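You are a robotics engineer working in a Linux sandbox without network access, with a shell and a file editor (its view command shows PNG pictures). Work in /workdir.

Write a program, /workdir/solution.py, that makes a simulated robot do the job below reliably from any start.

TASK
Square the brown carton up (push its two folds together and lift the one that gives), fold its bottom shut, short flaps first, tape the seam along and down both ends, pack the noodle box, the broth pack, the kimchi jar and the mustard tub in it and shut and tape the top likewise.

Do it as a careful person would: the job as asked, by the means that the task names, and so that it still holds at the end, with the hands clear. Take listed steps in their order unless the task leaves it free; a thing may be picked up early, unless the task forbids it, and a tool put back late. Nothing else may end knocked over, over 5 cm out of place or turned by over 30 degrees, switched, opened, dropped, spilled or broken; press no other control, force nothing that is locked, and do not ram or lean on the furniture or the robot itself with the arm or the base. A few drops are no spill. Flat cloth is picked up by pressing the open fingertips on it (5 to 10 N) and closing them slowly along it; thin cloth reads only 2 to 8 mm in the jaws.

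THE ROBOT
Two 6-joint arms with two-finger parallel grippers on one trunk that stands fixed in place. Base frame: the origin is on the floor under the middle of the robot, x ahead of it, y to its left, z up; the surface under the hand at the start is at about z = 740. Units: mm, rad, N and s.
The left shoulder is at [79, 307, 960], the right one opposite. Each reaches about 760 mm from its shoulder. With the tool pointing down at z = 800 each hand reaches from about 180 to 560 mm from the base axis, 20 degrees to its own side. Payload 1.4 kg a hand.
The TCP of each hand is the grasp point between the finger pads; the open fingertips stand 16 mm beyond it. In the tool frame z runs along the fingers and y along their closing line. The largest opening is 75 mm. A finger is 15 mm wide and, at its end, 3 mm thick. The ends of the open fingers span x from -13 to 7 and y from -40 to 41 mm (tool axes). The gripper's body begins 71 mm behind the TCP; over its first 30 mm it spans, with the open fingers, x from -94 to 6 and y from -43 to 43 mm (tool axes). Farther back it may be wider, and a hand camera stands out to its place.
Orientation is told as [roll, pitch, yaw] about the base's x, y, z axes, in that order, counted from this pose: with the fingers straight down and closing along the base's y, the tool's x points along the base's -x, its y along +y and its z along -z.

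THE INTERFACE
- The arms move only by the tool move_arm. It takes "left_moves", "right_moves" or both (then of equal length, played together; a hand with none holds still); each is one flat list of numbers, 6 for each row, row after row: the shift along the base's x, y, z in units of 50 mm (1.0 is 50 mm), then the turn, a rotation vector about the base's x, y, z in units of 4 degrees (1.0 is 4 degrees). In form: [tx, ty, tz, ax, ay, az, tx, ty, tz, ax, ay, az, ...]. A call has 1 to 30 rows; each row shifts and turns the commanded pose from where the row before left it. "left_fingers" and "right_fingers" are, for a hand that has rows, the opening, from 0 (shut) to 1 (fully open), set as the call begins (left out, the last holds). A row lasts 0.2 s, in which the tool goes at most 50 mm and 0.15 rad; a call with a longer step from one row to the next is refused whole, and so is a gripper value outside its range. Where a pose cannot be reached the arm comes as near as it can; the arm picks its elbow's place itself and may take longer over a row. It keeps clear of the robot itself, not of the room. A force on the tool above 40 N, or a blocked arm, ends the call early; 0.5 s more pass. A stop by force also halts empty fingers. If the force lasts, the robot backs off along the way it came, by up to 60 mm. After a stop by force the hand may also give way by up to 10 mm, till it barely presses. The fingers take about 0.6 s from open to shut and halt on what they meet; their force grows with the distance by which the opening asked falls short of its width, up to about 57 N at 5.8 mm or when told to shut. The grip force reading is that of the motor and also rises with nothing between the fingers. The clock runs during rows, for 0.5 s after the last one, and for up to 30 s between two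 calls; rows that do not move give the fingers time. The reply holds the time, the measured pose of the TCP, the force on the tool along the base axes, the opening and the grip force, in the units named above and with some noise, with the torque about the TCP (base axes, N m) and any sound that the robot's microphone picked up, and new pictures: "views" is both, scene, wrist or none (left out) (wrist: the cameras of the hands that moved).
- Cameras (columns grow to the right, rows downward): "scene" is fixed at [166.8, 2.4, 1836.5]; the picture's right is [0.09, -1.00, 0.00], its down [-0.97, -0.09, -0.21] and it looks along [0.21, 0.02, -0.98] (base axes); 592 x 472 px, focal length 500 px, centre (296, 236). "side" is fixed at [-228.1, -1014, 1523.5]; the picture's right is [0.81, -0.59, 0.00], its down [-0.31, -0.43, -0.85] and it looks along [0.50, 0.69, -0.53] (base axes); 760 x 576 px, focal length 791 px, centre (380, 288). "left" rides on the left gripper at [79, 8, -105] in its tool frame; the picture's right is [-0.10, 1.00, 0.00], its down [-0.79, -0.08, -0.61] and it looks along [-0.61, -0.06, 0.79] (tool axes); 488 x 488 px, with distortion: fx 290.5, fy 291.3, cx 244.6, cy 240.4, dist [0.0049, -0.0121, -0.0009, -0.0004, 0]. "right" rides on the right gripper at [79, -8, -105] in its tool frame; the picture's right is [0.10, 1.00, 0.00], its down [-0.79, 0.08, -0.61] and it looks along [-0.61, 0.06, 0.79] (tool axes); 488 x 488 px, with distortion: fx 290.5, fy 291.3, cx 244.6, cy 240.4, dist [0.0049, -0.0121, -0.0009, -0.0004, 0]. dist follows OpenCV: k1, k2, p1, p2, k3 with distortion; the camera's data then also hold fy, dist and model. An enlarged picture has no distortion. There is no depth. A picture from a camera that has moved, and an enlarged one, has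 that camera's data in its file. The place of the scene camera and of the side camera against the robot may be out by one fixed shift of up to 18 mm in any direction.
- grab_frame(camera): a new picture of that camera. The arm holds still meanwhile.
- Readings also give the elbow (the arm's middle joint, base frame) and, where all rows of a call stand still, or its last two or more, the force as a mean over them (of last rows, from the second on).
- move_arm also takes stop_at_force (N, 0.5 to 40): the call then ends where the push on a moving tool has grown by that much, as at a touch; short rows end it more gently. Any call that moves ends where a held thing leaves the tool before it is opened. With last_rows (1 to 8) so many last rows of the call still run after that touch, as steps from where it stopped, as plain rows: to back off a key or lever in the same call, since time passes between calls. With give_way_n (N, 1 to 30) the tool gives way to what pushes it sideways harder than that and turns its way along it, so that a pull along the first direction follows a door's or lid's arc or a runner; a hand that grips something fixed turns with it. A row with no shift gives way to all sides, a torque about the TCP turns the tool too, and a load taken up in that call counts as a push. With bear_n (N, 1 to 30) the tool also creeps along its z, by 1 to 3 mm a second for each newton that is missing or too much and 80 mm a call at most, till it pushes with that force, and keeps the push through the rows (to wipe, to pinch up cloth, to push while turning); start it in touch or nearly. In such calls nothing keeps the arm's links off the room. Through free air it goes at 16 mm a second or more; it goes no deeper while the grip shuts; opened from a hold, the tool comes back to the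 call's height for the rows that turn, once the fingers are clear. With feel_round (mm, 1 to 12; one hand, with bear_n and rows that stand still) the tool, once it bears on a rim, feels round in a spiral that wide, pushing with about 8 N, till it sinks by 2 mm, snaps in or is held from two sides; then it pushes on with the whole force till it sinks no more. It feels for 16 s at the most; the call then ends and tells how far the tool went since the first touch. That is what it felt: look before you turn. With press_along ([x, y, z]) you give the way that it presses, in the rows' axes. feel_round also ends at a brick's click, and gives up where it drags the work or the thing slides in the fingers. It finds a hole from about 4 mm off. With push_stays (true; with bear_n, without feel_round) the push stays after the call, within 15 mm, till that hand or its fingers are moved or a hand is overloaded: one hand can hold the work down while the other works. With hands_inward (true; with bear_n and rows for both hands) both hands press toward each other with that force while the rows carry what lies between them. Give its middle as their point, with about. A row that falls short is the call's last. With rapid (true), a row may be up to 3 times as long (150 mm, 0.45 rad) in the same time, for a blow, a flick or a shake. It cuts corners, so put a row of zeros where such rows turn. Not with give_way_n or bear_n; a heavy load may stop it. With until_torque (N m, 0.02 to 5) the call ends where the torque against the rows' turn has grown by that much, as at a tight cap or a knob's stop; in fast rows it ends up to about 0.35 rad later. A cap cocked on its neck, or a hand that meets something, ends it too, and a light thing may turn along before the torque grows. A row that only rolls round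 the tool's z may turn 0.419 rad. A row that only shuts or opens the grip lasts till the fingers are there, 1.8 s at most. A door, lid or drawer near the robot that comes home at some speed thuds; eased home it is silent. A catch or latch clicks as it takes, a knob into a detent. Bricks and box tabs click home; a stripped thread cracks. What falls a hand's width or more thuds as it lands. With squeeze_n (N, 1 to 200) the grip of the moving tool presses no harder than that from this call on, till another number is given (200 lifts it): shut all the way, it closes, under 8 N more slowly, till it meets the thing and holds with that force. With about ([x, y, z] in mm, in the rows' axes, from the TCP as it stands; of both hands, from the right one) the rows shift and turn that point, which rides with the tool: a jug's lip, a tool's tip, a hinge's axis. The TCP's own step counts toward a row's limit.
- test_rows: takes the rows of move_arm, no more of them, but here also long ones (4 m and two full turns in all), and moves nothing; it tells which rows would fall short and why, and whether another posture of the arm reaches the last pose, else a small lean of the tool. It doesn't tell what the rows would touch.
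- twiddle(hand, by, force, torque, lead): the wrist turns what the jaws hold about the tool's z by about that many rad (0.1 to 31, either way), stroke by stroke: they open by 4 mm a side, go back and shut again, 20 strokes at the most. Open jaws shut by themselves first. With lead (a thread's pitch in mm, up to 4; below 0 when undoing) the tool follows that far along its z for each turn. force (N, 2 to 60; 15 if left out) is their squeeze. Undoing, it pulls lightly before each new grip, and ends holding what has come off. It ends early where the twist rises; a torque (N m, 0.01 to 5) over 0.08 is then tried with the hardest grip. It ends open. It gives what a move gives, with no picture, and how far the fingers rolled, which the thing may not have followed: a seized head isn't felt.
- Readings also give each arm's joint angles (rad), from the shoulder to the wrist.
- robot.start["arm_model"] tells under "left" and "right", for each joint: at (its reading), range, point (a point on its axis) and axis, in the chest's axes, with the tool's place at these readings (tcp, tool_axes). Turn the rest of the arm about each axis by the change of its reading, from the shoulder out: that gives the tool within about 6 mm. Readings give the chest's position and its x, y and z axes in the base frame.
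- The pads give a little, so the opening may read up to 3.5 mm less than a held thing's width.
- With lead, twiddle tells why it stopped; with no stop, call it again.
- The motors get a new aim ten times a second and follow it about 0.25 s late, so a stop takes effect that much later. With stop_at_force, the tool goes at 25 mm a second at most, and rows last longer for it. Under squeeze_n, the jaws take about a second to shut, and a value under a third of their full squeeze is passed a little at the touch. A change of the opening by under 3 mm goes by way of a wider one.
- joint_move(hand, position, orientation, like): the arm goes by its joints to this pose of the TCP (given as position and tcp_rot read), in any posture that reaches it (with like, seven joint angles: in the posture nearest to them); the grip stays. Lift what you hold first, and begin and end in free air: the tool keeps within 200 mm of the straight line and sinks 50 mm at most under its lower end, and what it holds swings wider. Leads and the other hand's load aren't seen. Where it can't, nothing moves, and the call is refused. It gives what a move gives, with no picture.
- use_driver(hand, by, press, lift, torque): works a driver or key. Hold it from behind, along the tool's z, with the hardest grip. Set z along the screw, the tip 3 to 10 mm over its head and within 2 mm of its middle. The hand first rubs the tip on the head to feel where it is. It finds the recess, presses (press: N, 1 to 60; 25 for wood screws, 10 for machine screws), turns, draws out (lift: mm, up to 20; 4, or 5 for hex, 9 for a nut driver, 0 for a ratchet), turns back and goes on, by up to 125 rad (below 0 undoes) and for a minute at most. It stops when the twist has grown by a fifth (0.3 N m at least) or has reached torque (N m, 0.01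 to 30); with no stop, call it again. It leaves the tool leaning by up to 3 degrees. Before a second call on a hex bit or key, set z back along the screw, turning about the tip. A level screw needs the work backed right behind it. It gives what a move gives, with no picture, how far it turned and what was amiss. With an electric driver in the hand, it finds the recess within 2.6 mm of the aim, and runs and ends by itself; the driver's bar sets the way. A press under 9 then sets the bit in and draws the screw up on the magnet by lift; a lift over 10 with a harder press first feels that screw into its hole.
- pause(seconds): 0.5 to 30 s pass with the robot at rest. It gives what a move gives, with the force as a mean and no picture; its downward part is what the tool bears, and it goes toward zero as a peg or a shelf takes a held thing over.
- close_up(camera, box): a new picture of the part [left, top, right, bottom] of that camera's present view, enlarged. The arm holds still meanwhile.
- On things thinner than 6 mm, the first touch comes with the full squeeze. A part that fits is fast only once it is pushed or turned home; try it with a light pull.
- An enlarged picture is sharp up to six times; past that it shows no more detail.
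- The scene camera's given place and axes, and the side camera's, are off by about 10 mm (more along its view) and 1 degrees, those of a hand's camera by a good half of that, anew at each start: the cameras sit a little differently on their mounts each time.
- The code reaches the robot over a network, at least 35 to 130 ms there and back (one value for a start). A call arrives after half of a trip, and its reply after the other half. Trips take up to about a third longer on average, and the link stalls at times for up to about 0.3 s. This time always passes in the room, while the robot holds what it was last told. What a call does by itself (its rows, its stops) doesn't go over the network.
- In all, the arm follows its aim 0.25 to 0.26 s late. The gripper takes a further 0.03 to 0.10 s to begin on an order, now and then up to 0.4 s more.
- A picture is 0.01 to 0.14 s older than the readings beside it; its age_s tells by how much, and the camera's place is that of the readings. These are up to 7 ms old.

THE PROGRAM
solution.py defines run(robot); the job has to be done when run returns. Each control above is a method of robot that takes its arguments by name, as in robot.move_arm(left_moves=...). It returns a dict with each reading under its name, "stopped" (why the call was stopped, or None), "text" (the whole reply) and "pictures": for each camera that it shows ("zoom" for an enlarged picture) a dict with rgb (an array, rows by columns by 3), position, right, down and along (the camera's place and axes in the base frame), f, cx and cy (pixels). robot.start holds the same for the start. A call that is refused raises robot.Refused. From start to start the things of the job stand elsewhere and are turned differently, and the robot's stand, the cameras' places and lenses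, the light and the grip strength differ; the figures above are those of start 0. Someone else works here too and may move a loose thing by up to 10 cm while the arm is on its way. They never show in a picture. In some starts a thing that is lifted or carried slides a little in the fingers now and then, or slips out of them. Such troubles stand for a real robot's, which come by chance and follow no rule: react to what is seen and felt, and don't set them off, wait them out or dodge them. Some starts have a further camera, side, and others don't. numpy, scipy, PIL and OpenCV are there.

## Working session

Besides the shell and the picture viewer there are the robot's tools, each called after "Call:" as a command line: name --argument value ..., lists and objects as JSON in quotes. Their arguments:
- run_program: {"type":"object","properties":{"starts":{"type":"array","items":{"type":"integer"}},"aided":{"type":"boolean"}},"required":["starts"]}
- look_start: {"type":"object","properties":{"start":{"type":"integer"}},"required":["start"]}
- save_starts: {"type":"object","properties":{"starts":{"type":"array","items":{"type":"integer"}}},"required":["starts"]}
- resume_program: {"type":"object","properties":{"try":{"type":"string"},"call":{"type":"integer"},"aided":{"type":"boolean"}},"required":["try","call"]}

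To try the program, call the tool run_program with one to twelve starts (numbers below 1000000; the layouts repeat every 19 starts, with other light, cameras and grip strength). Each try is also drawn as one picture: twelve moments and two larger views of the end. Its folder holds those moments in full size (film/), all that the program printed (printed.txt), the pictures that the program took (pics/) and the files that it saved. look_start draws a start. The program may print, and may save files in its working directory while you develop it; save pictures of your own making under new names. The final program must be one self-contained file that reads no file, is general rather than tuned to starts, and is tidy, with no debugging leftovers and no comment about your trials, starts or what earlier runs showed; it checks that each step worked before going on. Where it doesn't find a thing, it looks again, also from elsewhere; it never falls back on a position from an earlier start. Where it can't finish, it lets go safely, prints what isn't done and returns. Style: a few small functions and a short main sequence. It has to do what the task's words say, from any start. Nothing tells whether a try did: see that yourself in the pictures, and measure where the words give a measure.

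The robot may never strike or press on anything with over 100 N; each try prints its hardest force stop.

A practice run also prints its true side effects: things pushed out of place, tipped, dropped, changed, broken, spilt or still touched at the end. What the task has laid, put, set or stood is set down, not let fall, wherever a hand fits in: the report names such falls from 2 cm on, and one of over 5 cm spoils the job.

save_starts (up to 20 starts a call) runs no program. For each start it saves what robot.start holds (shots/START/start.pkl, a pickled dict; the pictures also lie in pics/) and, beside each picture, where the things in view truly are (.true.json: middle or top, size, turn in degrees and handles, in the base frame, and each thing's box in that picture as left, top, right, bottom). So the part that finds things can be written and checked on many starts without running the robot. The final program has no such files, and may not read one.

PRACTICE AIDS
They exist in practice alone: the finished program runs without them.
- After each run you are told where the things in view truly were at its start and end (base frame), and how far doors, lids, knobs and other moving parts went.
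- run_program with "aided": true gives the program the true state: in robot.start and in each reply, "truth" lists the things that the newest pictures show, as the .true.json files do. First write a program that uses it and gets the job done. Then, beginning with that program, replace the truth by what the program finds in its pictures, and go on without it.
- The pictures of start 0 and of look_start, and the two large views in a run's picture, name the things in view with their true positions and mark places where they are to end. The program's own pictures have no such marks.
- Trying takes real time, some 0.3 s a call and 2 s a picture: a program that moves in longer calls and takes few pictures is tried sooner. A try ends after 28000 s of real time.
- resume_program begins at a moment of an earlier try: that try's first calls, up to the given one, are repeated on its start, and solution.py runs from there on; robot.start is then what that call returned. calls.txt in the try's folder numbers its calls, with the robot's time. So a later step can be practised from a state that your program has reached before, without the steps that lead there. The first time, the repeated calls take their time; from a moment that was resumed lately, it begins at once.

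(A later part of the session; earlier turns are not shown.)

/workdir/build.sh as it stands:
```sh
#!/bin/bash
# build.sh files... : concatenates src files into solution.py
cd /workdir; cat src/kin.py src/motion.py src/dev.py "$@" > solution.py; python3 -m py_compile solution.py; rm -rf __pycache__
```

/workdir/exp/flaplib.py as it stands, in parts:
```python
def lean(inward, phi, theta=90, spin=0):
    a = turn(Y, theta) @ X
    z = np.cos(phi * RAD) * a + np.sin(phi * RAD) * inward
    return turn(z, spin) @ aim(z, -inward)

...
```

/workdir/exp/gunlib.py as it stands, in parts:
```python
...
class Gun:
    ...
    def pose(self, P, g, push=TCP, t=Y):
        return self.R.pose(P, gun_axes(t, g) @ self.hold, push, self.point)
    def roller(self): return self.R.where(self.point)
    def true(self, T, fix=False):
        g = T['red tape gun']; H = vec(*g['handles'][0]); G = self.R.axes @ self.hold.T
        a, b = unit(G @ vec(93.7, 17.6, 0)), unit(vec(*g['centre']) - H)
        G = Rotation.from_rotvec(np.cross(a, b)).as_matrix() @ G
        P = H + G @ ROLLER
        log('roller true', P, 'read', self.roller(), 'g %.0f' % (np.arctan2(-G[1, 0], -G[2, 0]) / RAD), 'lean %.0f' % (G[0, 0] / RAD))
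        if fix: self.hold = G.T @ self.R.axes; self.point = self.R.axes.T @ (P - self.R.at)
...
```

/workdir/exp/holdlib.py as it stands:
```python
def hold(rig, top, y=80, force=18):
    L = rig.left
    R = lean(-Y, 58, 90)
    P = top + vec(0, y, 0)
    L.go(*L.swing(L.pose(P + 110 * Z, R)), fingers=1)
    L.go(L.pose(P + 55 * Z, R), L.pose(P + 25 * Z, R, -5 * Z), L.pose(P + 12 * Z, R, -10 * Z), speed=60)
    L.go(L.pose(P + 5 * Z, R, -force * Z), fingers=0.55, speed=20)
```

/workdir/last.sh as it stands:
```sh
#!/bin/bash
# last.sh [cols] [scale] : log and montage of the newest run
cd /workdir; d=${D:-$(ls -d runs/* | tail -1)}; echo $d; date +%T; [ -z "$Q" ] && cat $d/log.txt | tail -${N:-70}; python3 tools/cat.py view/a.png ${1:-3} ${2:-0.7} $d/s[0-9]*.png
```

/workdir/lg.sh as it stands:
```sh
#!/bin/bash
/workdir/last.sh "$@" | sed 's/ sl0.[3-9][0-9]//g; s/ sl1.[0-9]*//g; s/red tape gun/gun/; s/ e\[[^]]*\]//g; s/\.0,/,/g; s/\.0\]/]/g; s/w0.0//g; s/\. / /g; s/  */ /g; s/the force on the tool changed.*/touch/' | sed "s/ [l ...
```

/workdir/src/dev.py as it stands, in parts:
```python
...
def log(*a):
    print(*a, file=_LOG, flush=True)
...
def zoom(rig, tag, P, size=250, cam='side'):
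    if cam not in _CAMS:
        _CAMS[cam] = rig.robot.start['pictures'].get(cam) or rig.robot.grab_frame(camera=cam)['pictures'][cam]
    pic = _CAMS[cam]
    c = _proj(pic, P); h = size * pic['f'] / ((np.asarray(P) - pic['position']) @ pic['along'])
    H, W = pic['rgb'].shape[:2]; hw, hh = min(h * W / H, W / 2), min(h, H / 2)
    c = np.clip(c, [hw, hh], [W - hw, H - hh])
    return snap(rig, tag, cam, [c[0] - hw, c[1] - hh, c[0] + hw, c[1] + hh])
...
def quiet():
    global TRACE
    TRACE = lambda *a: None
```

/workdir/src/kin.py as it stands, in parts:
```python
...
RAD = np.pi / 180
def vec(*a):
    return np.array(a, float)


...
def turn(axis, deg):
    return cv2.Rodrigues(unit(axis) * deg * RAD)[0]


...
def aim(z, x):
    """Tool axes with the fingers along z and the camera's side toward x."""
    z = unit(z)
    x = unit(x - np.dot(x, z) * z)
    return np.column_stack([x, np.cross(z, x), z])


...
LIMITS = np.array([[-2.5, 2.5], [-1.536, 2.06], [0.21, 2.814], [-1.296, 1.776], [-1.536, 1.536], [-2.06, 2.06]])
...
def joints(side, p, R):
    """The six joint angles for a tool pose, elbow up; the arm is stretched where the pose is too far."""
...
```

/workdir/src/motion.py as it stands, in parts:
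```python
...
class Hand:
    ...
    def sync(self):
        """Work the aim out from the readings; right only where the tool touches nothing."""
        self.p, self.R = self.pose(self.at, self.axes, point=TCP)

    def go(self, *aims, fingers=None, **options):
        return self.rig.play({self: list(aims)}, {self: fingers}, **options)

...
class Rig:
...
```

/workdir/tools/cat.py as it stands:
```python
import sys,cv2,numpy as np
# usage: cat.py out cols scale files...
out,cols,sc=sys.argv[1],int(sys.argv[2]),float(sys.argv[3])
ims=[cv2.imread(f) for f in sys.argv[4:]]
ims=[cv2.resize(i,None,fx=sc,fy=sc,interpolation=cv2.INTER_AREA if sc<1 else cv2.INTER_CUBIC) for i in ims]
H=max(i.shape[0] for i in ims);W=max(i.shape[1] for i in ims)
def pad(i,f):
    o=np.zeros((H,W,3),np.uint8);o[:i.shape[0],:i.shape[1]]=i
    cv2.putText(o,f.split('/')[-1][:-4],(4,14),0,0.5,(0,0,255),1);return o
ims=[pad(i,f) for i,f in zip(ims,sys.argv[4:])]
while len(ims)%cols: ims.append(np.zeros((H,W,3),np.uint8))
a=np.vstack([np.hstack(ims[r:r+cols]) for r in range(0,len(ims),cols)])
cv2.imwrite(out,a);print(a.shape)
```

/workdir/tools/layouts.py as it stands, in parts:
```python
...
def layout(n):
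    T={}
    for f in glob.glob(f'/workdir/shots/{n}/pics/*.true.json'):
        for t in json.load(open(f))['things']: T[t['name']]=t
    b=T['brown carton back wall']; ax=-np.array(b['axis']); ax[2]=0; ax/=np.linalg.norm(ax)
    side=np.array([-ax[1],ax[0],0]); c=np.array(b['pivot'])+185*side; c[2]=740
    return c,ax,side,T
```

Call:
resume_program --try "047_start6" --call 97 --aided true

```text
start 6: the program ran to its end; ended at 159 s after 15 calls; force stops 0; side effects: carton front bottom is still touched; tape gun is still touched; picture: runs/049_start6/film.png
truly, at the start (base frame, mm): brown carton middle [396.0, -35.0, 742.0], turned -90.0 degrees; noodle box middle [411.0, 259.0, 757.0], turned -8.0 degrees; brown carton inside top [346.0, -35.0, 818.0], turned -90.0 degrees; broth pack middle [429.0, 158.0, 772.0], turned -113.0 degrees; kimchi jar middle [604.0, 205.0, 770.0], turned -64.0 degrees; mustard tub middle [568.0, 332.0, 760.0], turned -113.0 degrees; brown carton front bottom flap middle [302.0, -35.0, 742.0], turned to 0.0 degrees (shut 90.0, open 0.0); brown carton left bottom flap middle [306.0, 0.0, 748.0], turned to 0.0 degrees (shut 90.0, open 0.0); brown carton back bottom flap middle [301.0, -185.0, 751.0], turned to 0.0 degrees (shut 90.0, open 0.0); brown carton left wall middle [396.0, 0.0, 748.0], turned to 2.0 degrees (shut 90.0, open 0.0); brown carton right bottom flap middle [305.0, -220.0, 744.0], turned to -0.0 degrees (shut 90.0, open 0.0); brown carton back wall middle [395.0, -185.0, 751.0], turned to 178.0 degrees (shut 90.0, open 0.0); splash pan middle [375.0, 410.0, 749.0], turned -78.0 degrees; brown carton right wall middle [395.0, -221.0, 744.0], turned to 2.0 degrees (shut 90.0, open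 0.0); brown carton left top flap middle [486.0, -1.0, 748.0], turned to 0.0 degrees (shut 90.0, open 0.0); brown carton front top flap middle [490.0, -36.0, 742.0], turned to 0.0 degrees (shut 90.0, open 0.0)
truly, at the end (base frame, mm): brown carton middle [324.0, -86.0, 871.0], turned -89.0 degrees; noodle box middle [411.0, 259.0, 757.0], turned -8.0 degrees; brown carton inside top [400.0, -85.0, 921.0], turned -89.0 degrees; broth pack middle [432.0, 161.0, 772.0], turned -112.0 degrees; kimchi jar middle [604.0, 205.0, 770.0], turned -64.0 degrees; mustard tub middle [568.0, 332.0, 760.0], turned -113.0 degrees; brown carton back bottom flap middle [439.0, -87.0, 927.0], turned to 90.5 degrees (shut 90.0, open 0.0); brown carton front bottom flap middle [362.0, -85.0, 927.0], turned to 90.7 degrees (shut 90.0, open 0.0); brown carton left bottom flap middle [399.0, -12.0, 919.0], turned to 96.8 degrees (shut 90.0, open 0.0); red tape gun middle [403.0, -130.0, 1090.0], turned -89.0 degrees; brown carton right bottom flap middle [402.0, -160.0, 920.0], turned to 94.5 degrees (shut 90.0, open 0.0); brown carton back wall middle [477.0, -86.0, 871.0], turned to 91.1 degrees (shut 90.0, open 0.0); brown carton left wall middle [399.0, 26.0, 871.0], turned to 88.8 degrees (shut 90.0, open 0.0); brown carton right wall middle [402.0, -198.0, 871.0], turned to 88.9 degrees (shut 90.0, open 0.0); brown carton back top flap middle [476.0, -86.0, 778.0], turned to 1.3 degrees (shut 90.0, open 0.0); brown carton front top flap middle [324.0, -86.0, 778.0], turned to 0.1 degrees (shut 90.0, open 0.0)
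truly, parts that move: brown carton front bottom flap turns from 90 (shut) to 0 (open) degrees: 0 at the start, 0 to 90.7 on the way, 90.7 at the end; brown carton left bottom flap turns from 90 (shut) to 0 (open) degrees: 0 at the start, 0 to 96.8 on the way, 96.8 at the end; brown carton back bottom flap turns from 90 (shut) to 0 (open) degrees: 0 at the start, 0 to 90.5 on the way, 90.5 at the end; brown carton left wall turns from 90 (shut) to 0 (open) degrees: 2 at the start, 2 to 88.8 on the way, 88.8 at the end; brown carton right bottom flap turns from 90 (shut) to 0 (open) degrees: -0 at the start, -0 to 94.5 on the way, 94.5 at the end; brown carton back wall turns from 90 (shut) to 0 (open) degrees: 178 at the start, 91.1 to 178 on the way, 91.1 at the end; brown carton right wall turns from 90 (shut) to 0 (open) degrees: 2 at the start, 2 to 88.9 on the way, 88.9 at the end; brown carton left top flap turns from 90 (shut) to 0 (open) degrees: 0 at the start, 0 to 0 on the way, 0 at the end
```

```bash
cd /workdir; W=200 ./lg.sh 3 0.5 | sed 's/lW=[0-9]* bW=[0-9]* //'; tail -1 runs/049_start6/calls.txt
```

```text
runs/049_start6
22:10:48
 t143.2 l p[ 399 -63 1042] er0.7 F[ 1 -1 1.] w74.7 
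 t146.2 l p[403 -60 943] er7.0 F[ 1 0 10.] w74.7 
 t148.4 l p[405 -59 933] er12.8 F[-0 0 18.] w40.7 
TRUTH near rW=89 lB=92 rB=94 fB=90 bB=88 bT=2 brown carton [324, -86, 871] yaw-89.0 tilt90 gun [394, -280, 1025] yaw-92.0 tilt90
roller true [ 394 -260.3 876.1] read [ 399.4 -250.6 874.1] g 13 lean 0
 t150.6 r p[ 406 -218 1066] er6.8 F[-1 -2 -5.] w21.8 
TRUTH wall rW=89 lB=92 rB=94 fB=90 bB=88 bT=2 brown carton [324, -86, 871] yaw-89.0 tilt90 gun [402, -244, 1026] yaw-91.0 tilt90
roller true [ 401 -208.9 880.5] read [ 401.7 -204.2 880.6] g 7 lean -0
 t152.9 r p[ 408 -211 1118] er6.5 F[-2 -4 -3.] w21.8 
TRUTH up rW=89 lB=92 rB=94 fB=90 bB=88 bT=2 brown carton [324, -86, 871] yaw-89.0 tilt90 gun [406, -237, 1080] yaw-75.0 tilt92
roller true [ 411.6 -205.4 933.6] read [ 411.4 -200.4 933.1] g 8 lean 2
 t155.0 r p[ 407 -178 1131] er3.2 F[ 0 0 -5.] w21.8 
TRUTH edge rW=89 lB=93 rB=94 fB=90 bB=88 bT=2 brown carton [324, -86, 871] yaw-89.0 tilt90 gun [405, -203, 1092] yaw-80.0 tilt91
roller true [ 407 -172.8 945.5] read [ 407.6 -170.4 945.5] g 9 lean 1
 t157.1 r p[ 407 -154 1124] er0.3 F[-1 -0 -2.] w21.8 
TRUTH on rW=89 lB=96 rB=94 fB=91 bB=90 bT=1 brown carton [324, -86, 871] yaw-89.0 tilt90 gun [404, -183, 1090] yaw-88.0 tilt90
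roller true [ 404.3 -168.2 940.9] read [ 403 -165.4 939.2] g 15 lean 1
 t159.4 r p[ 407 -99 1122] er0.9 F[-1 -1 0.] w21.8 
 ! heard: rip, rip
TRUTH top rW=89 lB=97 rB=94 fB=91 bB=90 bT=1 brown carton [324, -86, 871] yaw-89.0 tilt90 gun [403, -130, 1090] yaw-89.0 tilt90
roller true [ 402.3 -122.2 940.3] read [ 402.3 -118.8 937.5] g 18 lean 0
(576, 1140, 3)
112 159.5 s close_up
```

View /workdir/view/a.png

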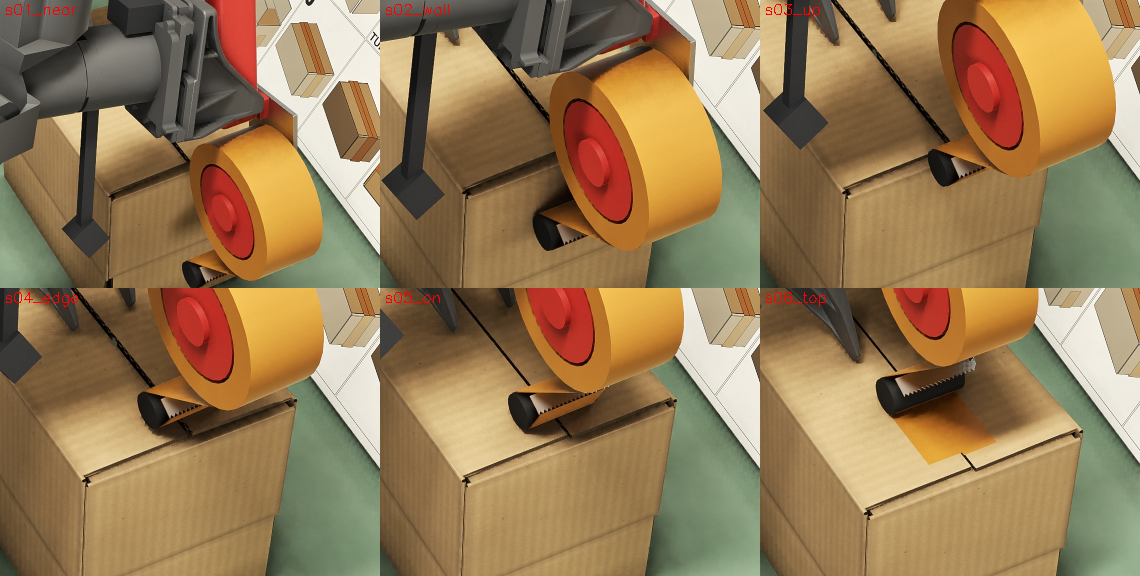

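```bash
cd /workdir; tail -15 runs/049_start6/calls.txt | head -5 | tr '\n' ';'; cat > exp/t2.py <<'E'
def run(robot):
    rig = Rig(robot); L, R = rig.left, rig.right
    top = vec(401, -86, 927)
    gun = Gun(R)
    L.p, L.R = L.pose(top + vec(0, 10, 5), lean(-Y, 58, 90), -18 * Z)
    T, _ = zoom(rig, 'near', top + vec(0, -110, 20), 120, 'side')
    gun.true(T, fix=True)
    def look(tag, y=-110, size=90):
        T, _ = zoom(rig, tag, top + vec(0, y, 0), size, 'side')
        if 'red tape gun' in T: gun.true(T)
    def at(y, z, g, F):
        return gun.pose(top + vec(0, y, 3.5 + z), g, F)
    w = -113.5 - 12
    R.go(at(w, -50, 8, 0 * Y), at(w, -50, 8, 7 * Y), speed=40)
    look('wall')
    R.go(at(w, -10, 10, 7 * Y), speed=40)
    for z in range(-6, 20, 3):
        R.go(at(w, z, 10, 7 * Y), speed=40)
        log(z, gun.roller() - top)
        if gun.roller()[1] - top[1] > w + 14: break
    look('edge')
    R.go(at(-80, 12, 14, 1 * Y - 7 * Z), speed=40)
    look('on')
    R.go(at(-45, 12, 20, 1 * Y - 8 * Z), speed=40)
    look('top', -80)
    L.go(L.pose(top + vec(0, 10, 10), lean(-Y, 58, 90)), L.pose(top + vec(0, 85, 60), lean(-Y, 58, 90)), speed=80)
    look('left', 0, 140)
E
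./build.sh exp/flaplib.py exp/gunlib.py exp/holdlib.py exp/t2.py
```

```text
98 143.2 s move_arm;99 146.2 s move_arm;100 148.4 s move_arm;101 148.5 s grab_frame;102 148.6 s close_up;
```

Call:
resume_program --try "049_start6" --call 100 --aided true

```text
start 6: the program ran to its end; ended at 163 s after 15 calls; force stops 0; side effects: tape gun is still touched; picture: runs/050_start6/film.png
truly, at the start (base frame, mm): brown carton middle [396.0, -35.0, 742.0], turned -90.0 degrees; noodle box middle [411.0, 259.0, 757.0], turned -8.0 degrees; brown carton inside top [346.0, -35.0, 818.0], turned -90.0 degrees; broth pack middle [429.0, 158.0, 772.0], turned -113.0 degrees; kimchi jar middle [604.0, 205.0, 770.0], turned -64.0 degrees; mustard tub middle [568.0, 332.0, 760.0], turned -113.0 degrees; brown carton front bottom flap middle [302.0, -35.0, 742.0], turned to 0.0 degrees (shut 90.0, open 0.0); brown carton left bottom flap middle [306.0, 0.0, 748.0], turned to 0.0 degrees (shut 90.0, open 0.0); brown carton back bottom flap middle [301.0, -185.0, 751.0], turned to 0.0 degrees (shut 90.0, open 0.0); brown carton left wall middle [396.0, 0.0, 748.0], turned to 2.0 degrees (shut 90.0, open 0.0); brown carton right bottom flap middle [305.0, -220.0, 744.0], turned to -0.0 degrees (shut 90.0, open 0.0); brown carton back wall middle [395.0, -185.0, 751.0], turned to 178.0 degrees (shut 90.0, open 0.0); splash pan middle [375.0, 410.0, 749.0], turned -78.0 degrees; brown carton right wall middle [395.0, -221.0, 744.0], turned to 2.0 degrees (shut 90.0, open 0.0); brown carton left top flap middle [486.0, -1.0, 748.0], turned to 0.0 degrees (shut 90.0, open 0.0); brown carton front top flap middle [490.0, -36.0, 742.0], turned to 0.0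 degrees (shut 90.0, open 0.0)
truly, at the end (base frame, mm): brown carton middle [332.0, -86.0, 871.0], turned -89.0 degrees; noodle box middle [411.0, 259.0, 757.0], turned -8.0 degrees; brown carton inside top [409.0, -84.0, 921.0], turned -89.0 degrees; broth pack middle [432.0, 161.0, 772.0], turned -112.0 degrees; kimchi jar middle [604.0, 205.0, 770.0], turned -64.0 degrees; mustard tub middle [568.0, 332.0, 760.0], turned -113.0 degrees; red tape gun middle [396.0, -146.0, 1090.0], turned -96.0 degrees; brown carton left bottom flap middle [407.0, -12.0, 920.0], turned to 95.0 degrees (shut 90.0, open 0.0); brown carton front bottom flap middle [370.0, -85.0, 927.0], turned to 90.6 degrees (shut 90.0, open 0.0); brown carton left wall middle [407.0, 26.0, 871.0], turned to 89.0 degrees (shut 90.0, open 0.0); brown carton back bottom flap middle [448.0, -86.0, 928.0], turned to 87.8 degrees (shut 90.0, open 0.0); brown carton back wall middle [486.0, -85.0, 871.0], turned to 91.0 degrees (shut 90.0, open 0.0); brown carton right bottom flap middle [411.0, -159.0, 920.0], turned to 94.5 degrees (shut 90.0, open 0.0); brown carton left top flap middle [407.0, 26.0, 781.0], turned to 0.0 degrees (shut 90.0, open 0.0); brown carton right wall middle [411.0, -197.0, 871.0], turned to 89.0 degrees (shut 90.0, open 0.0); brown carton front top flap middle [330.0, -86.0, 778.0], turned to -2.7 degrees (shut 90.0, open 0.0)
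truly, parts that move: brown carton front bottom flap turns from 90 (shut) to 0 (open) degrees: 0 at the start, 0 to 90.6 on the way, 90.6 at the end; brown carton left bottom flap turns from 90 (shut) to 0 (open) degrees: 0 at the start, 0 to 95 on the way, 95 at the end; brown carton back bottom flap turns from 90 (shut) to 0 (open) degrees: 0 at the start, 0 to 87.8 on the way, 87.8 at the end; brown carton left wall turns from 90 (shut) to 0 (open) degrees: 2 at the start, 2 to 89 on the way, 89 at the end; brown carton right bottom flap turns from 90 (shut) to 0 (open) degrees: -0 at the start, -0 to 94.5 on the way, 94.5 at the end; brown carton back wall turns from 90 (shut) to 0 (open) degrees: 178 at the start, 91 to 178 on the way, 91 at the end; brown carton right wall turns from 90 (shut) to 0 (open) degrees: 2 at the start, 2 to 89 on the way, 89 at the end; brown carton left top flap turns from 90 (shut) to 0 (open) degrees: 0 at the start, 0 to 0 on the way, 0 at the end
```

```bash
cd /workdir; W=200 ./lg.sh 3 0.5 | sed 's/lW=[0-9]* bW=[0-9]* //'; tail -1 runs/050_start6/calls.txt
```

```text
runs/050_start6
22:14:29
TRUTH near rW=89 lB=92 rB=94 fB=90 bB=88 bT=2 brown carton [324, -86, 871] yaw-89.0 tilt90 gun [394, -280, 1025] yaw-92.0 tilt90
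roller true [ 394 -260.3 876.1] read [ 399.4 -250.6 874.1] g 13 lean 0
 t151.3 r p[ 407 -216 1066] er12.9 F[ 1 -6 -2.] w21.8 
 ! heard: rip
TRUTH wall rW=89 lB=92 rB=94 fB=90 bB=88 bT=2 brown carton [324, -86, 871] yaw-89.0 tilt90 gun [403, -244, 1026] yaw-90.0 tilt90
roller true [ 401.3 -209 880.5] read [ 403.1 -200.3 881.8] g 7 lean -0
 t153.2 r p[ 406 -210 1104] er13.3 F[ 0 -7 -6.] w21.8 
 ! heard: rip
 t154.0 r p[ 406 -210 1108] er13.4 F[-1 -5 -6.] w21.8 
-6 [ -0.1 -114 -4.2]
 t154.8 r p[ 406 -210 1111] er13.3 F[-1 -6 -6.] w21.8 
-3 [ 0.2 -114 -1.2]
 t155.6 r p[ 408 -208 1120] er11.7 F[-0 -5 -3.] w21.8 
 ! heard: rip
0 [ 6.3 -108.3 8.3]
TRUTH edge rW=89 lB=93 rB=94 fB=90 bB=88 bT=2 brown carton [324, -86, 871] yaw-89.0 tilt90 gun [405, -235, 1081] yaw-83.0 tilt91
roller true [ 406.6 -202.1 934.4] read [ 407.3 -194.3 935.3] g 8 lean 1
 t157.5 r p[ 402 -169 1114] er6.1 F[-0 -4 -3.] w21.8 
TRUTH on rW=89 lB=93 rB=94 fB=90 bB=88 bT=1 brown carton [324, -86, 871] yaw-89.0 tilt90 gun [395, -203, 1084] yaw-99.0 tilt87
roller true [ 387.8 -201.9 934.6] read [ 387.3 -195.2 931.5] g 20 lean -3
 t159.8 r p[ 402 -113 1115] er6.8 F[-4 -3 2.] w21.8 
TRUTH top rW=89 lB=95 rB=94 fB=91 bB=88 fT=-4 bT=6 brown carton [330, -86, 871] yaw-89.0 tilt90 gun [395, -149, 1089] yaw-97.0 tilt88
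roller true [ 387.6 -161.5 939.9] read [ 388.7 -158.3 935.7] g 25 lean -3
 t162.5 l p[403 14 989] er0.3 F[ 0 -0 -0.] w40.7 
TRUTH left rW=89 lB=95 rB=94 fB=91 bB=88 fT=-3 brown carton [332, -86, 871] yaw-89.0 tilt90 gun [396, -146, 1090] yaw-96.0 tilt88
roller true [ 389.5 -158.6 940.8] read [ 390.5 -151.3 935.9] g 25 lean -3
(576, 1140, 3)
115 162.5 s close_up
```

View /workdir/view/a.png

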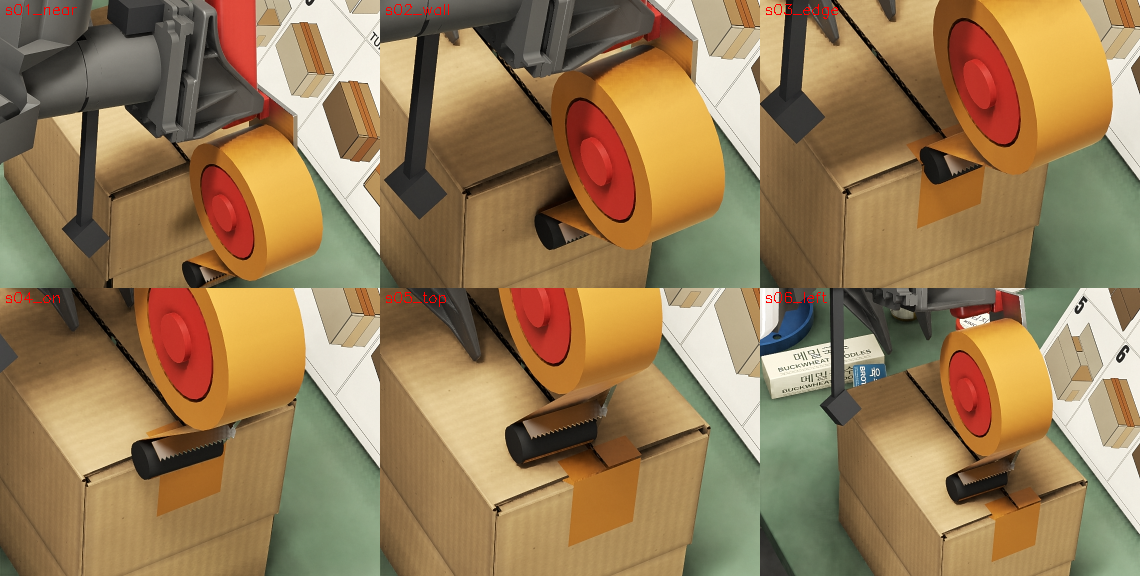

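```bash
cd /workdir; cat > exp/t3.py <<'E'
def run(robot):
    rig = Rig(robot); L, R = rig.left, rig.right
    top = vec(409, -85, 927)
    gun = Gun(R)
    R.p, R.R = gun.pose(gun.roller(), 25, 3 * Y - 5.5 * Z)
    def look(tag, y=-110, size=90):
        T, _ = zoom(rig, tag, top + vec(0, y, 0), size, 'side')
        if 'red tape gun' in T: gun.true(T)
    def at(x, y, z, g, F):
        return gun.pose(top + vec(x, y, 3.5 + z), g, F)
    R.go(at(-15, -78, 16, 22, 0 * Y), speed=40); R.sync()
    T, _ = zoom(rig, 'near', top + vec(0, -110, 20), 120, 'side')
    gun.true(T, fix=True)
    hold(rig, top, 85)
    quiet()
    def rips(): return rig.last['text'].count('rip,') + rig.last['text'].count('rip\n') + rig.last['text'].endswith('rip')
    def heard(): return [l for l in rig.last['text'].split('\n') if 'heard' in l]
    y = -80
    for x in (-18, -15, -12, -9, -6, -3, 0):
        R.go(at(x, y, 14, 22, 0 * Y), at(x, y, 6, 22, 0 * Y), at(x, y, 6, 22, -7 * Z), speed=40)
        log('x', x, gun.roller() - top, R.force, heard())
        if heard(): break
    look('lat')
    y = -58
    R.go(at(0, y, 14, 22, 2 * Y), speed=40)
    for F in (1, 2, 3, 4, 5, 6, 7):
        R.go(at(0, y, 6, 22, 2 * Y - F * Z), speed=40)
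        robot.pause(seconds=0.5); 
        log('F', F, gun.roller() - top, R.force, heard())
        if heard(): break
    look('force')
    y = -36
    for x in (18, 15, 12, 9, 6, 3, 0):
        R.go(at(x, y, 14, 22, 2 * Y), at(x, y, 6, 22, 2 * Y), at(x, y, 6, 22, 2 * Y - 7 * Z), speed=40)
        log('x', x, gun.roller() - top, R.force, heard())
        if heard(): break
    look('lat2', -60)
    log(rig.last['text'])
E
./build.sh exp/flaplib.py exp/gunlib.py exp/holdlib.py exp/t3.py
```

```text
(no output)
```

Call:
resume_program --try "050_start6" --call 115 --aided true

```text
start 6: the program ran to its end; ended at 198 s after 24 calls; force stops 0; side effects: carton front bottom is still touched; tape gun is still touched; picture: runs/051_start6/film.png
truly, at the start (base frame, mm): brown carton middle [396.0, -35.0, 742.0], turned -90.0 degrees; noodle box middle [411.0, 259.0, 757.0], turned -8.0 degrees; brown carton inside top [346.0, -35.0, 818.0], turned -90.0 degrees; broth pack middle [429.0, 158.0, 772.0], turned -113.0 degrees; kimchi jar middle [604.0, 205.0, 770.0], turned -64.0 degrees; mustard tub middle [568.0, 332.0, 760.0], turned -113.0 degrees; brown carton front bottom flap middle [302.0, -35.0, 742.0], turned to 0.0 degrees (shut 90.0, open 0.0); brown carton left bottom flap middle [306.0, 0.0, 748.0], turned to 0.0 degrees (shut 90.0, open 0.0); brown carton back bottom flap middle [301.0, -185.0, 751.0], turned to 0.0 degrees (shut 90.0, open 0.0); brown carton left wall middle [396.0, 0.0, 748.0], turned to 2.0 degrees (shut 90.0, open 0.0); brown carton right bottom flap middle [305.0, -220.0, 744.0], turned to -0.0 degrees (shut 90.0, open 0.0); brown carton back wall middle [395.0, -185.0, 751.0], turned to 178.0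 degrees (shut 90.0, open 0.0); splash pan middle [375.0, 410.0, 749.0], turned -78.0 degrees; brown carton right wall middle [395.0, -221.0, 744.0], turned to 2.0 degrees (shut 90.0, open 0.0); brown carton left top flap middle [486.0, -1.0, 748.0], turned to 0.0 degrees (shut 90.0, open 0.0); brown carton front top flap middle [490.0, -36.0, 742.0], turned to 0.0 degrees (shut 90.0, open 0.0)
truly, at the end (base frame, mm): brown carton middle [331.0, -86.0, 871.0], turned -89.0 degrees; noodle box middle [411.0, 259.0, 757.0], turned -8.0 degrees; brown carton inside top [408.0, -84.0, 921.0], turned -89.0 degrees; broth pack middle [432.0, 161.0, 772.0], turned -112.0 degrees; kimchi jar middle [604.0, 205.0, 770.0], turned -64.0 degrees; mustard tub middle [568.0, 332.0, 760.0], turned -113.0 degrees; brown carton left bottom flap middle [406.0, -11.0, 919.0], turned to 96.6 degrees (shut 90.0, open 0.0); red tape gun middle [418.0, -106.0, 1091.0], turned -86.0 degrees; brown carton left wall middle [406.0, 26.0, 871.0], turned to 89.0 degrees (shut 90.0, open 0.0); brown carton front bottom flap middle [369.0, -85.0, 927.0], turned to 90.7 degrees (shut 90.0, open 0.0); brown carton back bottom flap middle [447.0, -86.0, 927.0], turned to 89.6 degrees (shut 90.0, open 0.0); brown carton back wall middle [485.0, -85.0, 871.0], turned to 91.0 degrees (shut 90.0, open 0.0); brown carton left top flap middle [406.0, 26.0, 781.0], turned to 0.0 degrees (shut 90.0, open 0.0); brown carton right bottom flap middle [410.0, -159.0, 920.0], turned to 94.5 degrees (shut 90.0, open 0.0); brown carton front top flap middle [330.0, -86.0, 778.0], turned to -1.1 degrees (shut 90.0, open 0.0); brown carton back top flap middle [484.0, -85.0, 778.0], turned to 1.1 degrees (shut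 90.0, open 0.0)
truly, parts that move: brown carton front bottom flap turns from 90 (shut) to 0 (open) degrees: 0 at the start, 0 to 90.7 on the way, 90.7 at the end; brown carton left bottom flap turns from 90 (shut) to 0 (open) degrees: 0 at the start, 0 to 96.6 on the way, 96.6 at the end; brown carton back bottom flap turns from 90 (shut) to 0 (open) degrees: 0 at the start, 0 to 89.6 on the way, 89.6 at the end; brown carton left wall turns from 90 (shut) to 0 (open) degrees: 2 at the start, 2 to 89 on the way, 89 at the end; brown carton right bottom flap turns from 90 (shut) to 0 (open) degrees: -0 at the start, -0 to 94.5 on the way, 94.5 at the end; brown carton back wall turns from 90 (shut) to 0 (open) degrees: 178 at the start, 91 to 178 on the way, 91 at the end; brown carton right wall turns from 90 (shut) to 0 (open) degrees: 2 at the start, 2 to 89 on the way, 89 at the end; brown carton left top flap turns from 90 (shut) to 0 (open) degrees: 0 at the start, 0 to 0 on the way, 0 at the end
```

```bash
cd /workdir; W=200 ./lg.sh 4 0.45 | sed 's/lW=[0-9]* bW=[0-9]* //' | head -48; tail -1 runs/051_start6/calls.txt
```

```text
runs/051_start6
22:20:58
 t164.6 r p[ 400 -145 1131] er3.8 F[-0 -1 -5.] w21.8 
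TRUTH near rW=89 lB=92 rB=94 fB=90 bB=88 fT=-2 brown carton [332, -86, 871] yaw-89.0 tilt90 gun [393, -178, 1102] yaw-98.0 tilt87
roller true [ 386.2 -184.9 952.4] read [ 392.2 -173.2 946.1] g 23 lean -3
 t166.9 l p[ 408 14 1046] er0.2 F[-0 0 -0.] w74.7 
 t169.9 l p[405 21 938] er3.9 F[-0 0 8.] w74.7 
 t172.1 l p[409 20 935] er11.0 F[ 0 1 17.] w40.7 
x -18 [-17.3 -81.1 11.8] [0 0.3 3.2] []
x -15 [-14.6 -83.5 11.4] [-2 1 7.] []
x -12 [-10.3 -79.9 12.8] [-0.4 -0.5 3.1] ['heard: rip']
TRUTH lat lB=97 rB=94 fB=91 bB=90 fT=-2 bT=2 brown carton [332, -86, 871] yaw-89.0 tilt90 gun [397, -161, 1091] yaw-90.0 tilt90
roller true [ 397.3 -164.7 940.8] read [ 398.7 -164.9 939.8] g 22 lean 0
F 1 [ 8.1 -34.5 15 ] [1.6 1 0.1] []
F 2 [ 8.4 -34.3 14.6] [-0.1 -0.2 -1.4] []
F 3 [ 6.9 -34.1 14.4] [-0.5 -1.3 -0.1] ['heard: rip']
TRUTH force lB=97 rB=94 fB=91 bB=90 fT=-1 bT=1 brown carton [332, -86, 871] yaw-89.0 tilt90 gun [413, -127, 1091] yaw-86.0 tilt91
roller true [ 416.3 -119.1 941.4] read [ 415.9 -119.1 941.4] g 18 lean 2
x 18 [ 24.3 -13.7 13.4] [-0.1 -1.2 2 ] []
x 15 [ 20.7 -10.4 13.4] [-0.1 -1 3.5] []
x 12 [ 19.1 -12.7 13.2] [-0.9 0 4.7] []
x 9 [ 15.2 -14.4 13.5] [-0.6 -0.2 3.8] []
x 6 [ 11.8 -11.9 12.9] [-0.5 -0.3 4.3] ['heard: rip']
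TRUTH lat2 lB=97 rB=94 fB=91 bB=90 fT=-1 bT=1 brown carton [331, -86, 871] yaw-89.0 tilt90 gun [418, -106, 1091] yaw-86.0 tilt91
roller true [419.8 -98.1 941.4] read [420.8 -96.9 939.9] g 18 lean 1
t: 198.1
left_position: [408.6, 19.2, 934.4]
left_tcp_rot: [-0.023, -0.97, -1.52]
left_force: [0.1, -0.9, 16.4]
left_torque: [-0.15, 0.28, 0.01]
left_grip_width: 40.7
left_grasp_force: 0.0
left_joint angles: [0.452, 0.333, 0, 1.815, 0.407, 0.747, -0.817]
left_elbow: [156, 254, 1210.1]
right_position: [421.3, -74.5, 1122.1]
right_tcp_rot: [-0.998, -1.283, 1.002]
right_force: [-0.5, -0.3, 4.3]
right_torque: [-0.11, 0.14, 0]
right_grip_width: 21.8
right_grasp_force: 52.9
right_joint angles: [0.864, -0.115, 0, 1.984, -0.061, 2.435, -0.061]
right_elbow: [52.9, -308.1, 1222]
right joints allow a turn about the tool's z of: [2.094, -1.92]
chest position: [-0.1, 0.1, 960]
chest axes: [[1, 0, 0.0003], [0, 1, 0], [-0.0003, 0, 1]]
heard: rip
(259, 1368, 3)
139 198.2 s close_up
```

View /workdir/view/a.png

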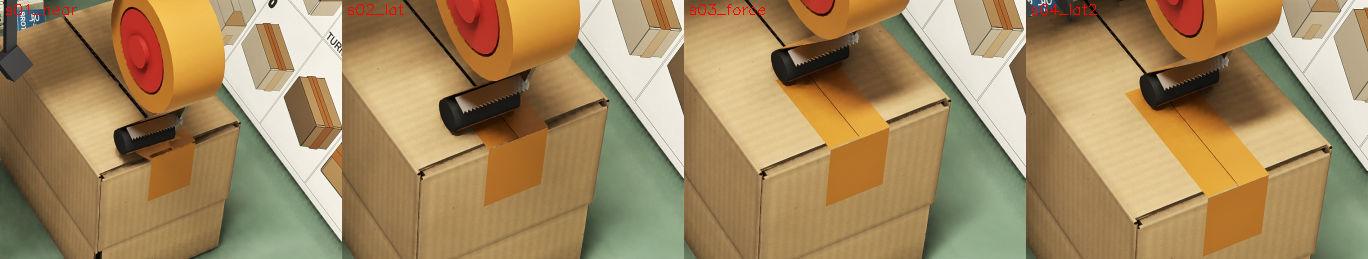

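```bash
cd /workdir
python3 tools/cat.py view/a.png 3 0.7 shots/0/pics/*side.png shots/6/pics/*side.png shots/15/pics/*side.png 2>&1 | tail -1; ls shots/*/pics/*side.png | wc -l; cat tools/layouts.py
```

```text
(403, 1596, 3)
19
import json,glob,numpy as np
def layout(n):
    T={}
    for f in glob.glob(f'/workdir/shots/{n}/pics/*.true.json'):
        for t in json.load(open(f))['things']: T[t['name']]=t
    b=T['brown carton back wall']; ax=-np.array(b['axis']); ax[2]=0; ax/=np.linalg.norm(ax)
    side=np.array([-ax[1],ax[0],0]); c=np.array(b['pivot'])+185*side; c[2]=740
    return c,ax,side,T
```

View /workdir/view/a.png

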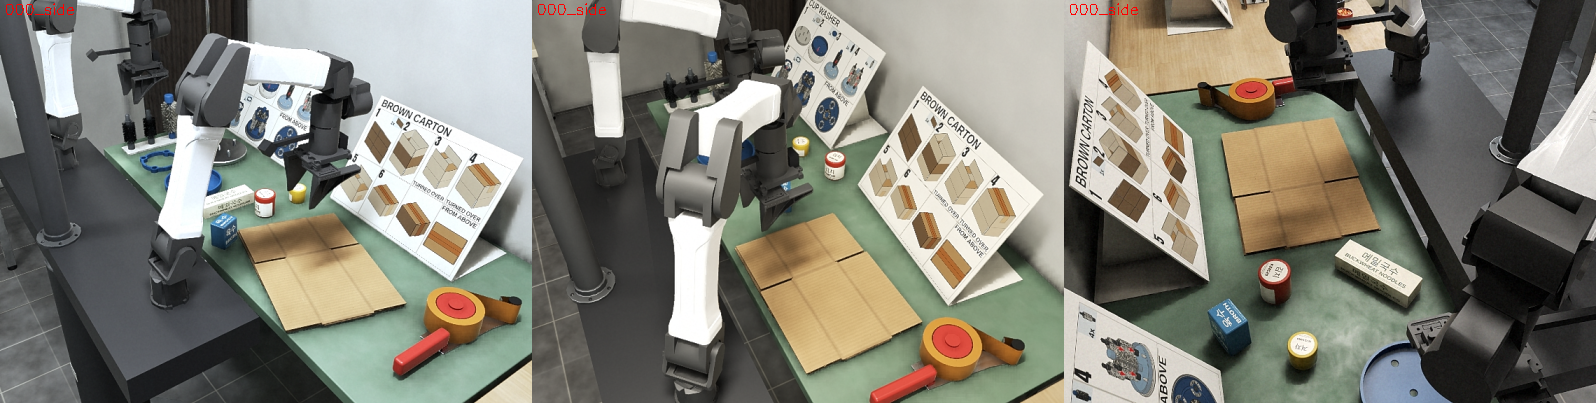

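```bash
cd /workdir; cat > tools/tapekin2.py <<'E'
import sys; sys.path.insert(0,'/workdir/tools')
from coll import *
def gunpose(roller, t, g):
    u = -Z*np.cos(g*RAD) - t*np.sin(g*RAD); v = Z*np.sin(g*RAD) - t*np.cos(g*RAD)
    G = np.column_stack([u, v, np.cross(u, v)])
    return roller - G@vec(234,-35,0), G
def tool(H, G, u0, beta, rev=1):
    z = vec(np.sin(beta*RAD), 0, -np.cos(beta*RAD))
    return H + G@vec(u0,0,0), G@aim(z, X if rev else -X)
PH=((-126,-50,10),(-126,12,10),(0,12,25),(126,12,52),(126,-50,52),(126,-50,28))
def poses(S, top, al, beta, u0=50, rev=1):
    t = turn(Z, al)@X
    for a, d, g in PH:
        H, G = gunpose(vec(S[0],S[1],top+d)+a*t, t, g)
        yield H,G,tool(H,G,u0,beta,rev)
def worst(S, al, beta, u0=50, rev=1):
    best=(9,)
    for top in (859,931):
        for k,(H,G,(p,R)) in enumerate(poses(S,top,al,beta,u0,rev)):
            q=joints('right',p,R); m=np.minimum(q-LIMITS[:,0],LIMITS[:,1]-q)
            best=min(best,(m.min(),k,int(m.argmin())+1))
    return best
if __name__=='__main__':
  for beta in (-20,-5,11):
    print('beta',beta)
    for S in ((400,-160),(400,-90),(400,-20),(450,-160),(450,-90),(450,-20),(500,-160),(500,-90),(500,-20)):
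        print(S,' '.join('%d:%5.2f(p%d j%d)'%(al,*worst(S,al,beta)) for al in (120,135,150,165,180)))
E
python3 tools/tapekin2.py
```

```text
beta -20
(400, -160) 120:-0.54(p0 j4) 135:-0.73(p4 j4) 150:-1.56(p4 j4) 165:-2.63(p4 j2) 180:-2.41(p1 j4)
(400, -90) 120:-0.45(p0 j4) 135:-0.45(p5 j4) 150:-0.76(p4 j4) 165:-1.51(p4 j4) 180:-2.33(p4 j4)
(400, -20) 120:-0.36(p0 j4) 135:-0.32(p0 j4) 150:-0.44(p4 j4) 165:-0.78(p4 j4) 180:-1.34(p4 j4)
(450, -160) 120:-0.38(p0 j4) 135:-0.62(p4 j4) 150:-1.14(p4 j4) 165:-1.91(p4 j4) 180:-2.77(p1 j4)
(450, -90) 120:-0.32(p0 j4) 135:-0.37(p5 j4) 150:-0.66(p4 j4) 165:-1.15(p4 j4) 180:-2.18(p2 j4)
(450, -20) 120:-0.25(p0 j4) 135:-0.21(p5 j4) 150:-0.39(p4 j4) 165:-0.69(p4 j4) 180:-1.22(p4 j4)
(500, -160) 120:-0.28(p5 j4) 135:-0.50(p4 j4) 150:-0.86(p4 j4) 165:-1.60(p4 j4) 180:-2.77(p1 j4)
(500, -90) 120:-0.19(p0 j4) 135:-0.29(p4 j4) 150:-0.55(p4 j4) 165:-0.95(p4 j4) 180:-2.26(p2 j4)
(500, -20) 120:-0.13(p0 j4) 135:-0.14(p5 j4) 150:-0.33(p4 j4) 165:-0.60(p4 j4) 180:-1.22(p4 j4)
beta -5
(400, -160) 120: 0.01(p4 j4) 135:-0.17(p4 j4) 150:-0.48(p4 j4) 165:-1.11(p4 j2) 180:-2.41(p1 j4)
(400, -90) 120: 0.17(p4 j4) 135:-0.01(p4 j4) 150:-0.20(p4 j4) 165:-0.57(p4 j4) 180:-0.71(p4 j2)
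(400, -20) 120: 0.27(p0 j4) 135: 0.16(p4 j4) 150:-0.03(p4 j4) 165:-0.22(p4 j4) 180:-0.52(p4 j4)
(450, -160) 120: 0.06(p4 j4) 135:-0.13(p4 j4) 150:-0.38(p4 j4) 165:-1.05(p4 j4) 180:-2.49(p1 j4)
(450, -90) 120: 0.21(p4 j4) 135: 0.02(p4 j4) 150:-0.17(p4 j4) 165:-0.41(p4 j4) 180:-1.01(p4 j4)
(450, -20) 120: 0.31(p0 j4) 135: 0.18(p4 j4) 150:-0.00(p4 j4) 165:-0.18(p4 j4) 180:-0.38(p4 j4)
(500, -160) 120: 0.11(p4 j4) 135:-0.07(p4 j4) 150:-0.27(p4 j4) 165:-0.54(p4 j4) 180:-2.51(p1 j4)
(500, -90) 120: 0.26(p4 j4) 135: 0.07(p4 j4) 150:-0.11(p4 j4) 165:-0.29(p4 j4) 180:-0.74(p4 j4)
(500, -20) 120: 0.38(p0 j4) 135: 0.22(p4 j4) 150: 0.04(p4 j4) 165:-0.13(p4 j4) 180:-0.28(p4 j4)
beta 11
(400, -160) 120: 0.50(p5 j3) 135: 0.27(p5 j3) 150:-0.01(p4 j3) 165:-0.18(p4 j2) 180:-0.95(p3 j4)
(400, -90) 120: 0.48(p3 j5) 135: 0.48(p5 j3) 150: 0.24(p4 j3) 165:-0.08(p4 j3) 180:-0.30(p4 j2)
(400, -20) 120: 0.46(p3 j5) 135: 0.64(p3 j5) 150: 0.47(p4 j4) 165: 0.16(p4 j3) 180:-0.11(p4 j3)
(450, -160) 120: 0.58(p5 j3) 135: 0.34(p5 j3) 150: 0.00(p4 j3) 165:-0.16(p4 j3) 180:-0.66(p3 j6)
(450, -90) 120: 0.60(p3 j5) 135: 0.52(p4 j4) 150: 0.25(p4 j3) 165:-0.05(p4 j3) 180:-0.21(p1 j3)
(450, -20) 120: 0.56(p3 j5) 135: 0.65(p4 j4) 150: 0.46(p4 j4) 165: 0.18(p4 j3) 180:-0.21(p1 j3)
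(500, -160) 120: 0.59(p4 j4) 135: 0.41(p4 j3) 150: 0.07(p4 j3) 165:-0.21(p1 j3) 180:-0.30(p1 j4)
(500, -90) 120: 0.71(p3 j5) 135: 0.52(p4 j4) 150: 0.31(p4 j3) 165: 0.03(p4 j3) 180:-0.21(p0 j3)
(500, -20) 120: 0.66(p3 j5) 135: 0.65(p4 j4) 150: 0.46(p4 j4) 165: 0.07(p1 j3) 180:-0.21(p0 j3)
```

```bash
cd /workdir; cat tools/lay.py | head -40; python3 tools/lay.py; ls -t view | head -3; python3 - <<'E'
import sys; sys.path.insert(0,'tools')
from layouts import *
names=set()
for n in range(19):
    c,ax,side,T=layout(n); names|={k for k in T if 'carton' not in k}
print(names)
E
```

```text
import json,glob,numpy as np,cv2
ims=[]
for n in range(19):
    T={}
    for f in glob.glob(f'shots/{n}/pics/*.true.json'):
        for t in json.load(open(f))['things']: T[t['name']]=t
    s=0.3; W,H=int(1250*s),int(720*s); im=np.full((H,W,3),255,'u1')
    px=lambda p:(int((560-p[1])*s),int((800-p[0])*s))
    def box(c,sz,yaw,col,fill=1):
        a=np.radians(yaw);u=np.array([np.cos(a),np.sin(a)]);v=np.array([-u[1],u[0]])
        P=np.array([px(np.array(c[:2])+i*u*sz[0]/2+j*v*sz[1]/2) for i,j in((1,1),(1,-1),(-1,-1),(-1,1))])
        cv2.fillPoly(im,[P],col) if fill else cv2.polylines(im,[P],1,col)
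    box((10,0),(300,860),0,(200,200,200))
    b=T['brown carton back wall']; ax=-np.array(b['axis'][:2]); c={'yaw':np.degrees(np.arctan2(ax[1],ax[0]))-90}
    a=np.radians(c['yaw']);u=np.array([np.cos(a),np.sin(a)]); cc=np.array(b['pivot'][:2])-185*u
    print(n,cc.round(),round(c['yaw']+90),[(k,t['centre'][:2],t['size'],t['yaw']) for k,t in T.items() if 'leaflet' in k or 'gun' in k])
    box(cc,(370,262),c['yaw'],(120,180,220))
    for k,t in T.items():
        if 'carton' in k and 'leaflet' not in k or 'size' not in t or 'centre' not in t: continue
        col={'noodle box':(90,90,90),'broth pack':(200,60,0),'kimchi jar':(0,0,220),'mustard tub':(0,200,230),'red tape gun':(80,80,255)}.get(k)
        box(t['centre'],t['size'],t['yaw'],col or (0,150,0),col is not None)
    for y in (300,-300): cv2.circle(im,px((60,y)),int(500*s),(255,150,255),1)
    cv2.line(im,px((0,0)),px((800,0)),(180,180,180))
    cv2.putText(im,'%d (%d,%d) %d'%(n,*cc,c['yaw']+90),(4,14),0,.45,(0,0,0)); cv2.rectangle(im,(0,0),(W-1,H-1),(0,0,0))
    ims.append(im)
ims.append(ims[0]*0)
cv2.imwrite('view/a.png',np.vstack([np.hstack(ims[i:i+4]) for i in range(0,20,4)]))
0 [ 426. -266.] -17 []
1 [ 377. -150.] 18 []
2 [ 391. -312.] 5 []
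3 [ 350. -267.] 22 []
4 [ 399. -245.] -13 []
5 [ 445. -141.] 2 []
6 [ 395. -110.] 0 []
7 [ 450. -250.] 0 []
8 [321. -89.] 12 []
9 [ 452. -249.] 1 []
10 [ 450. -250.] 0 []
11 [ 312. -281.] -2 []
12 [ 523. -251.] 1 []
13 [ 438. -180.] -9 []
14 [ 434. -156.] 10 []
15 [ 350. -150.] 0 []
16 [ 310. -256.] 5 []
17 [ 280. -226.] 16 [('red tape gun', [366.0, -462.0], [307.0, 125.0, 58.0], -1.0)]
18 [ 325. -205.] 31 []
a.png
b.png
m3.png
{'splash pan', 'tie ring', 'noodle box', 'broth pack', 'kimchi jar', 'red tape gun', 'cup washer foot', 'mustard tub'}
```

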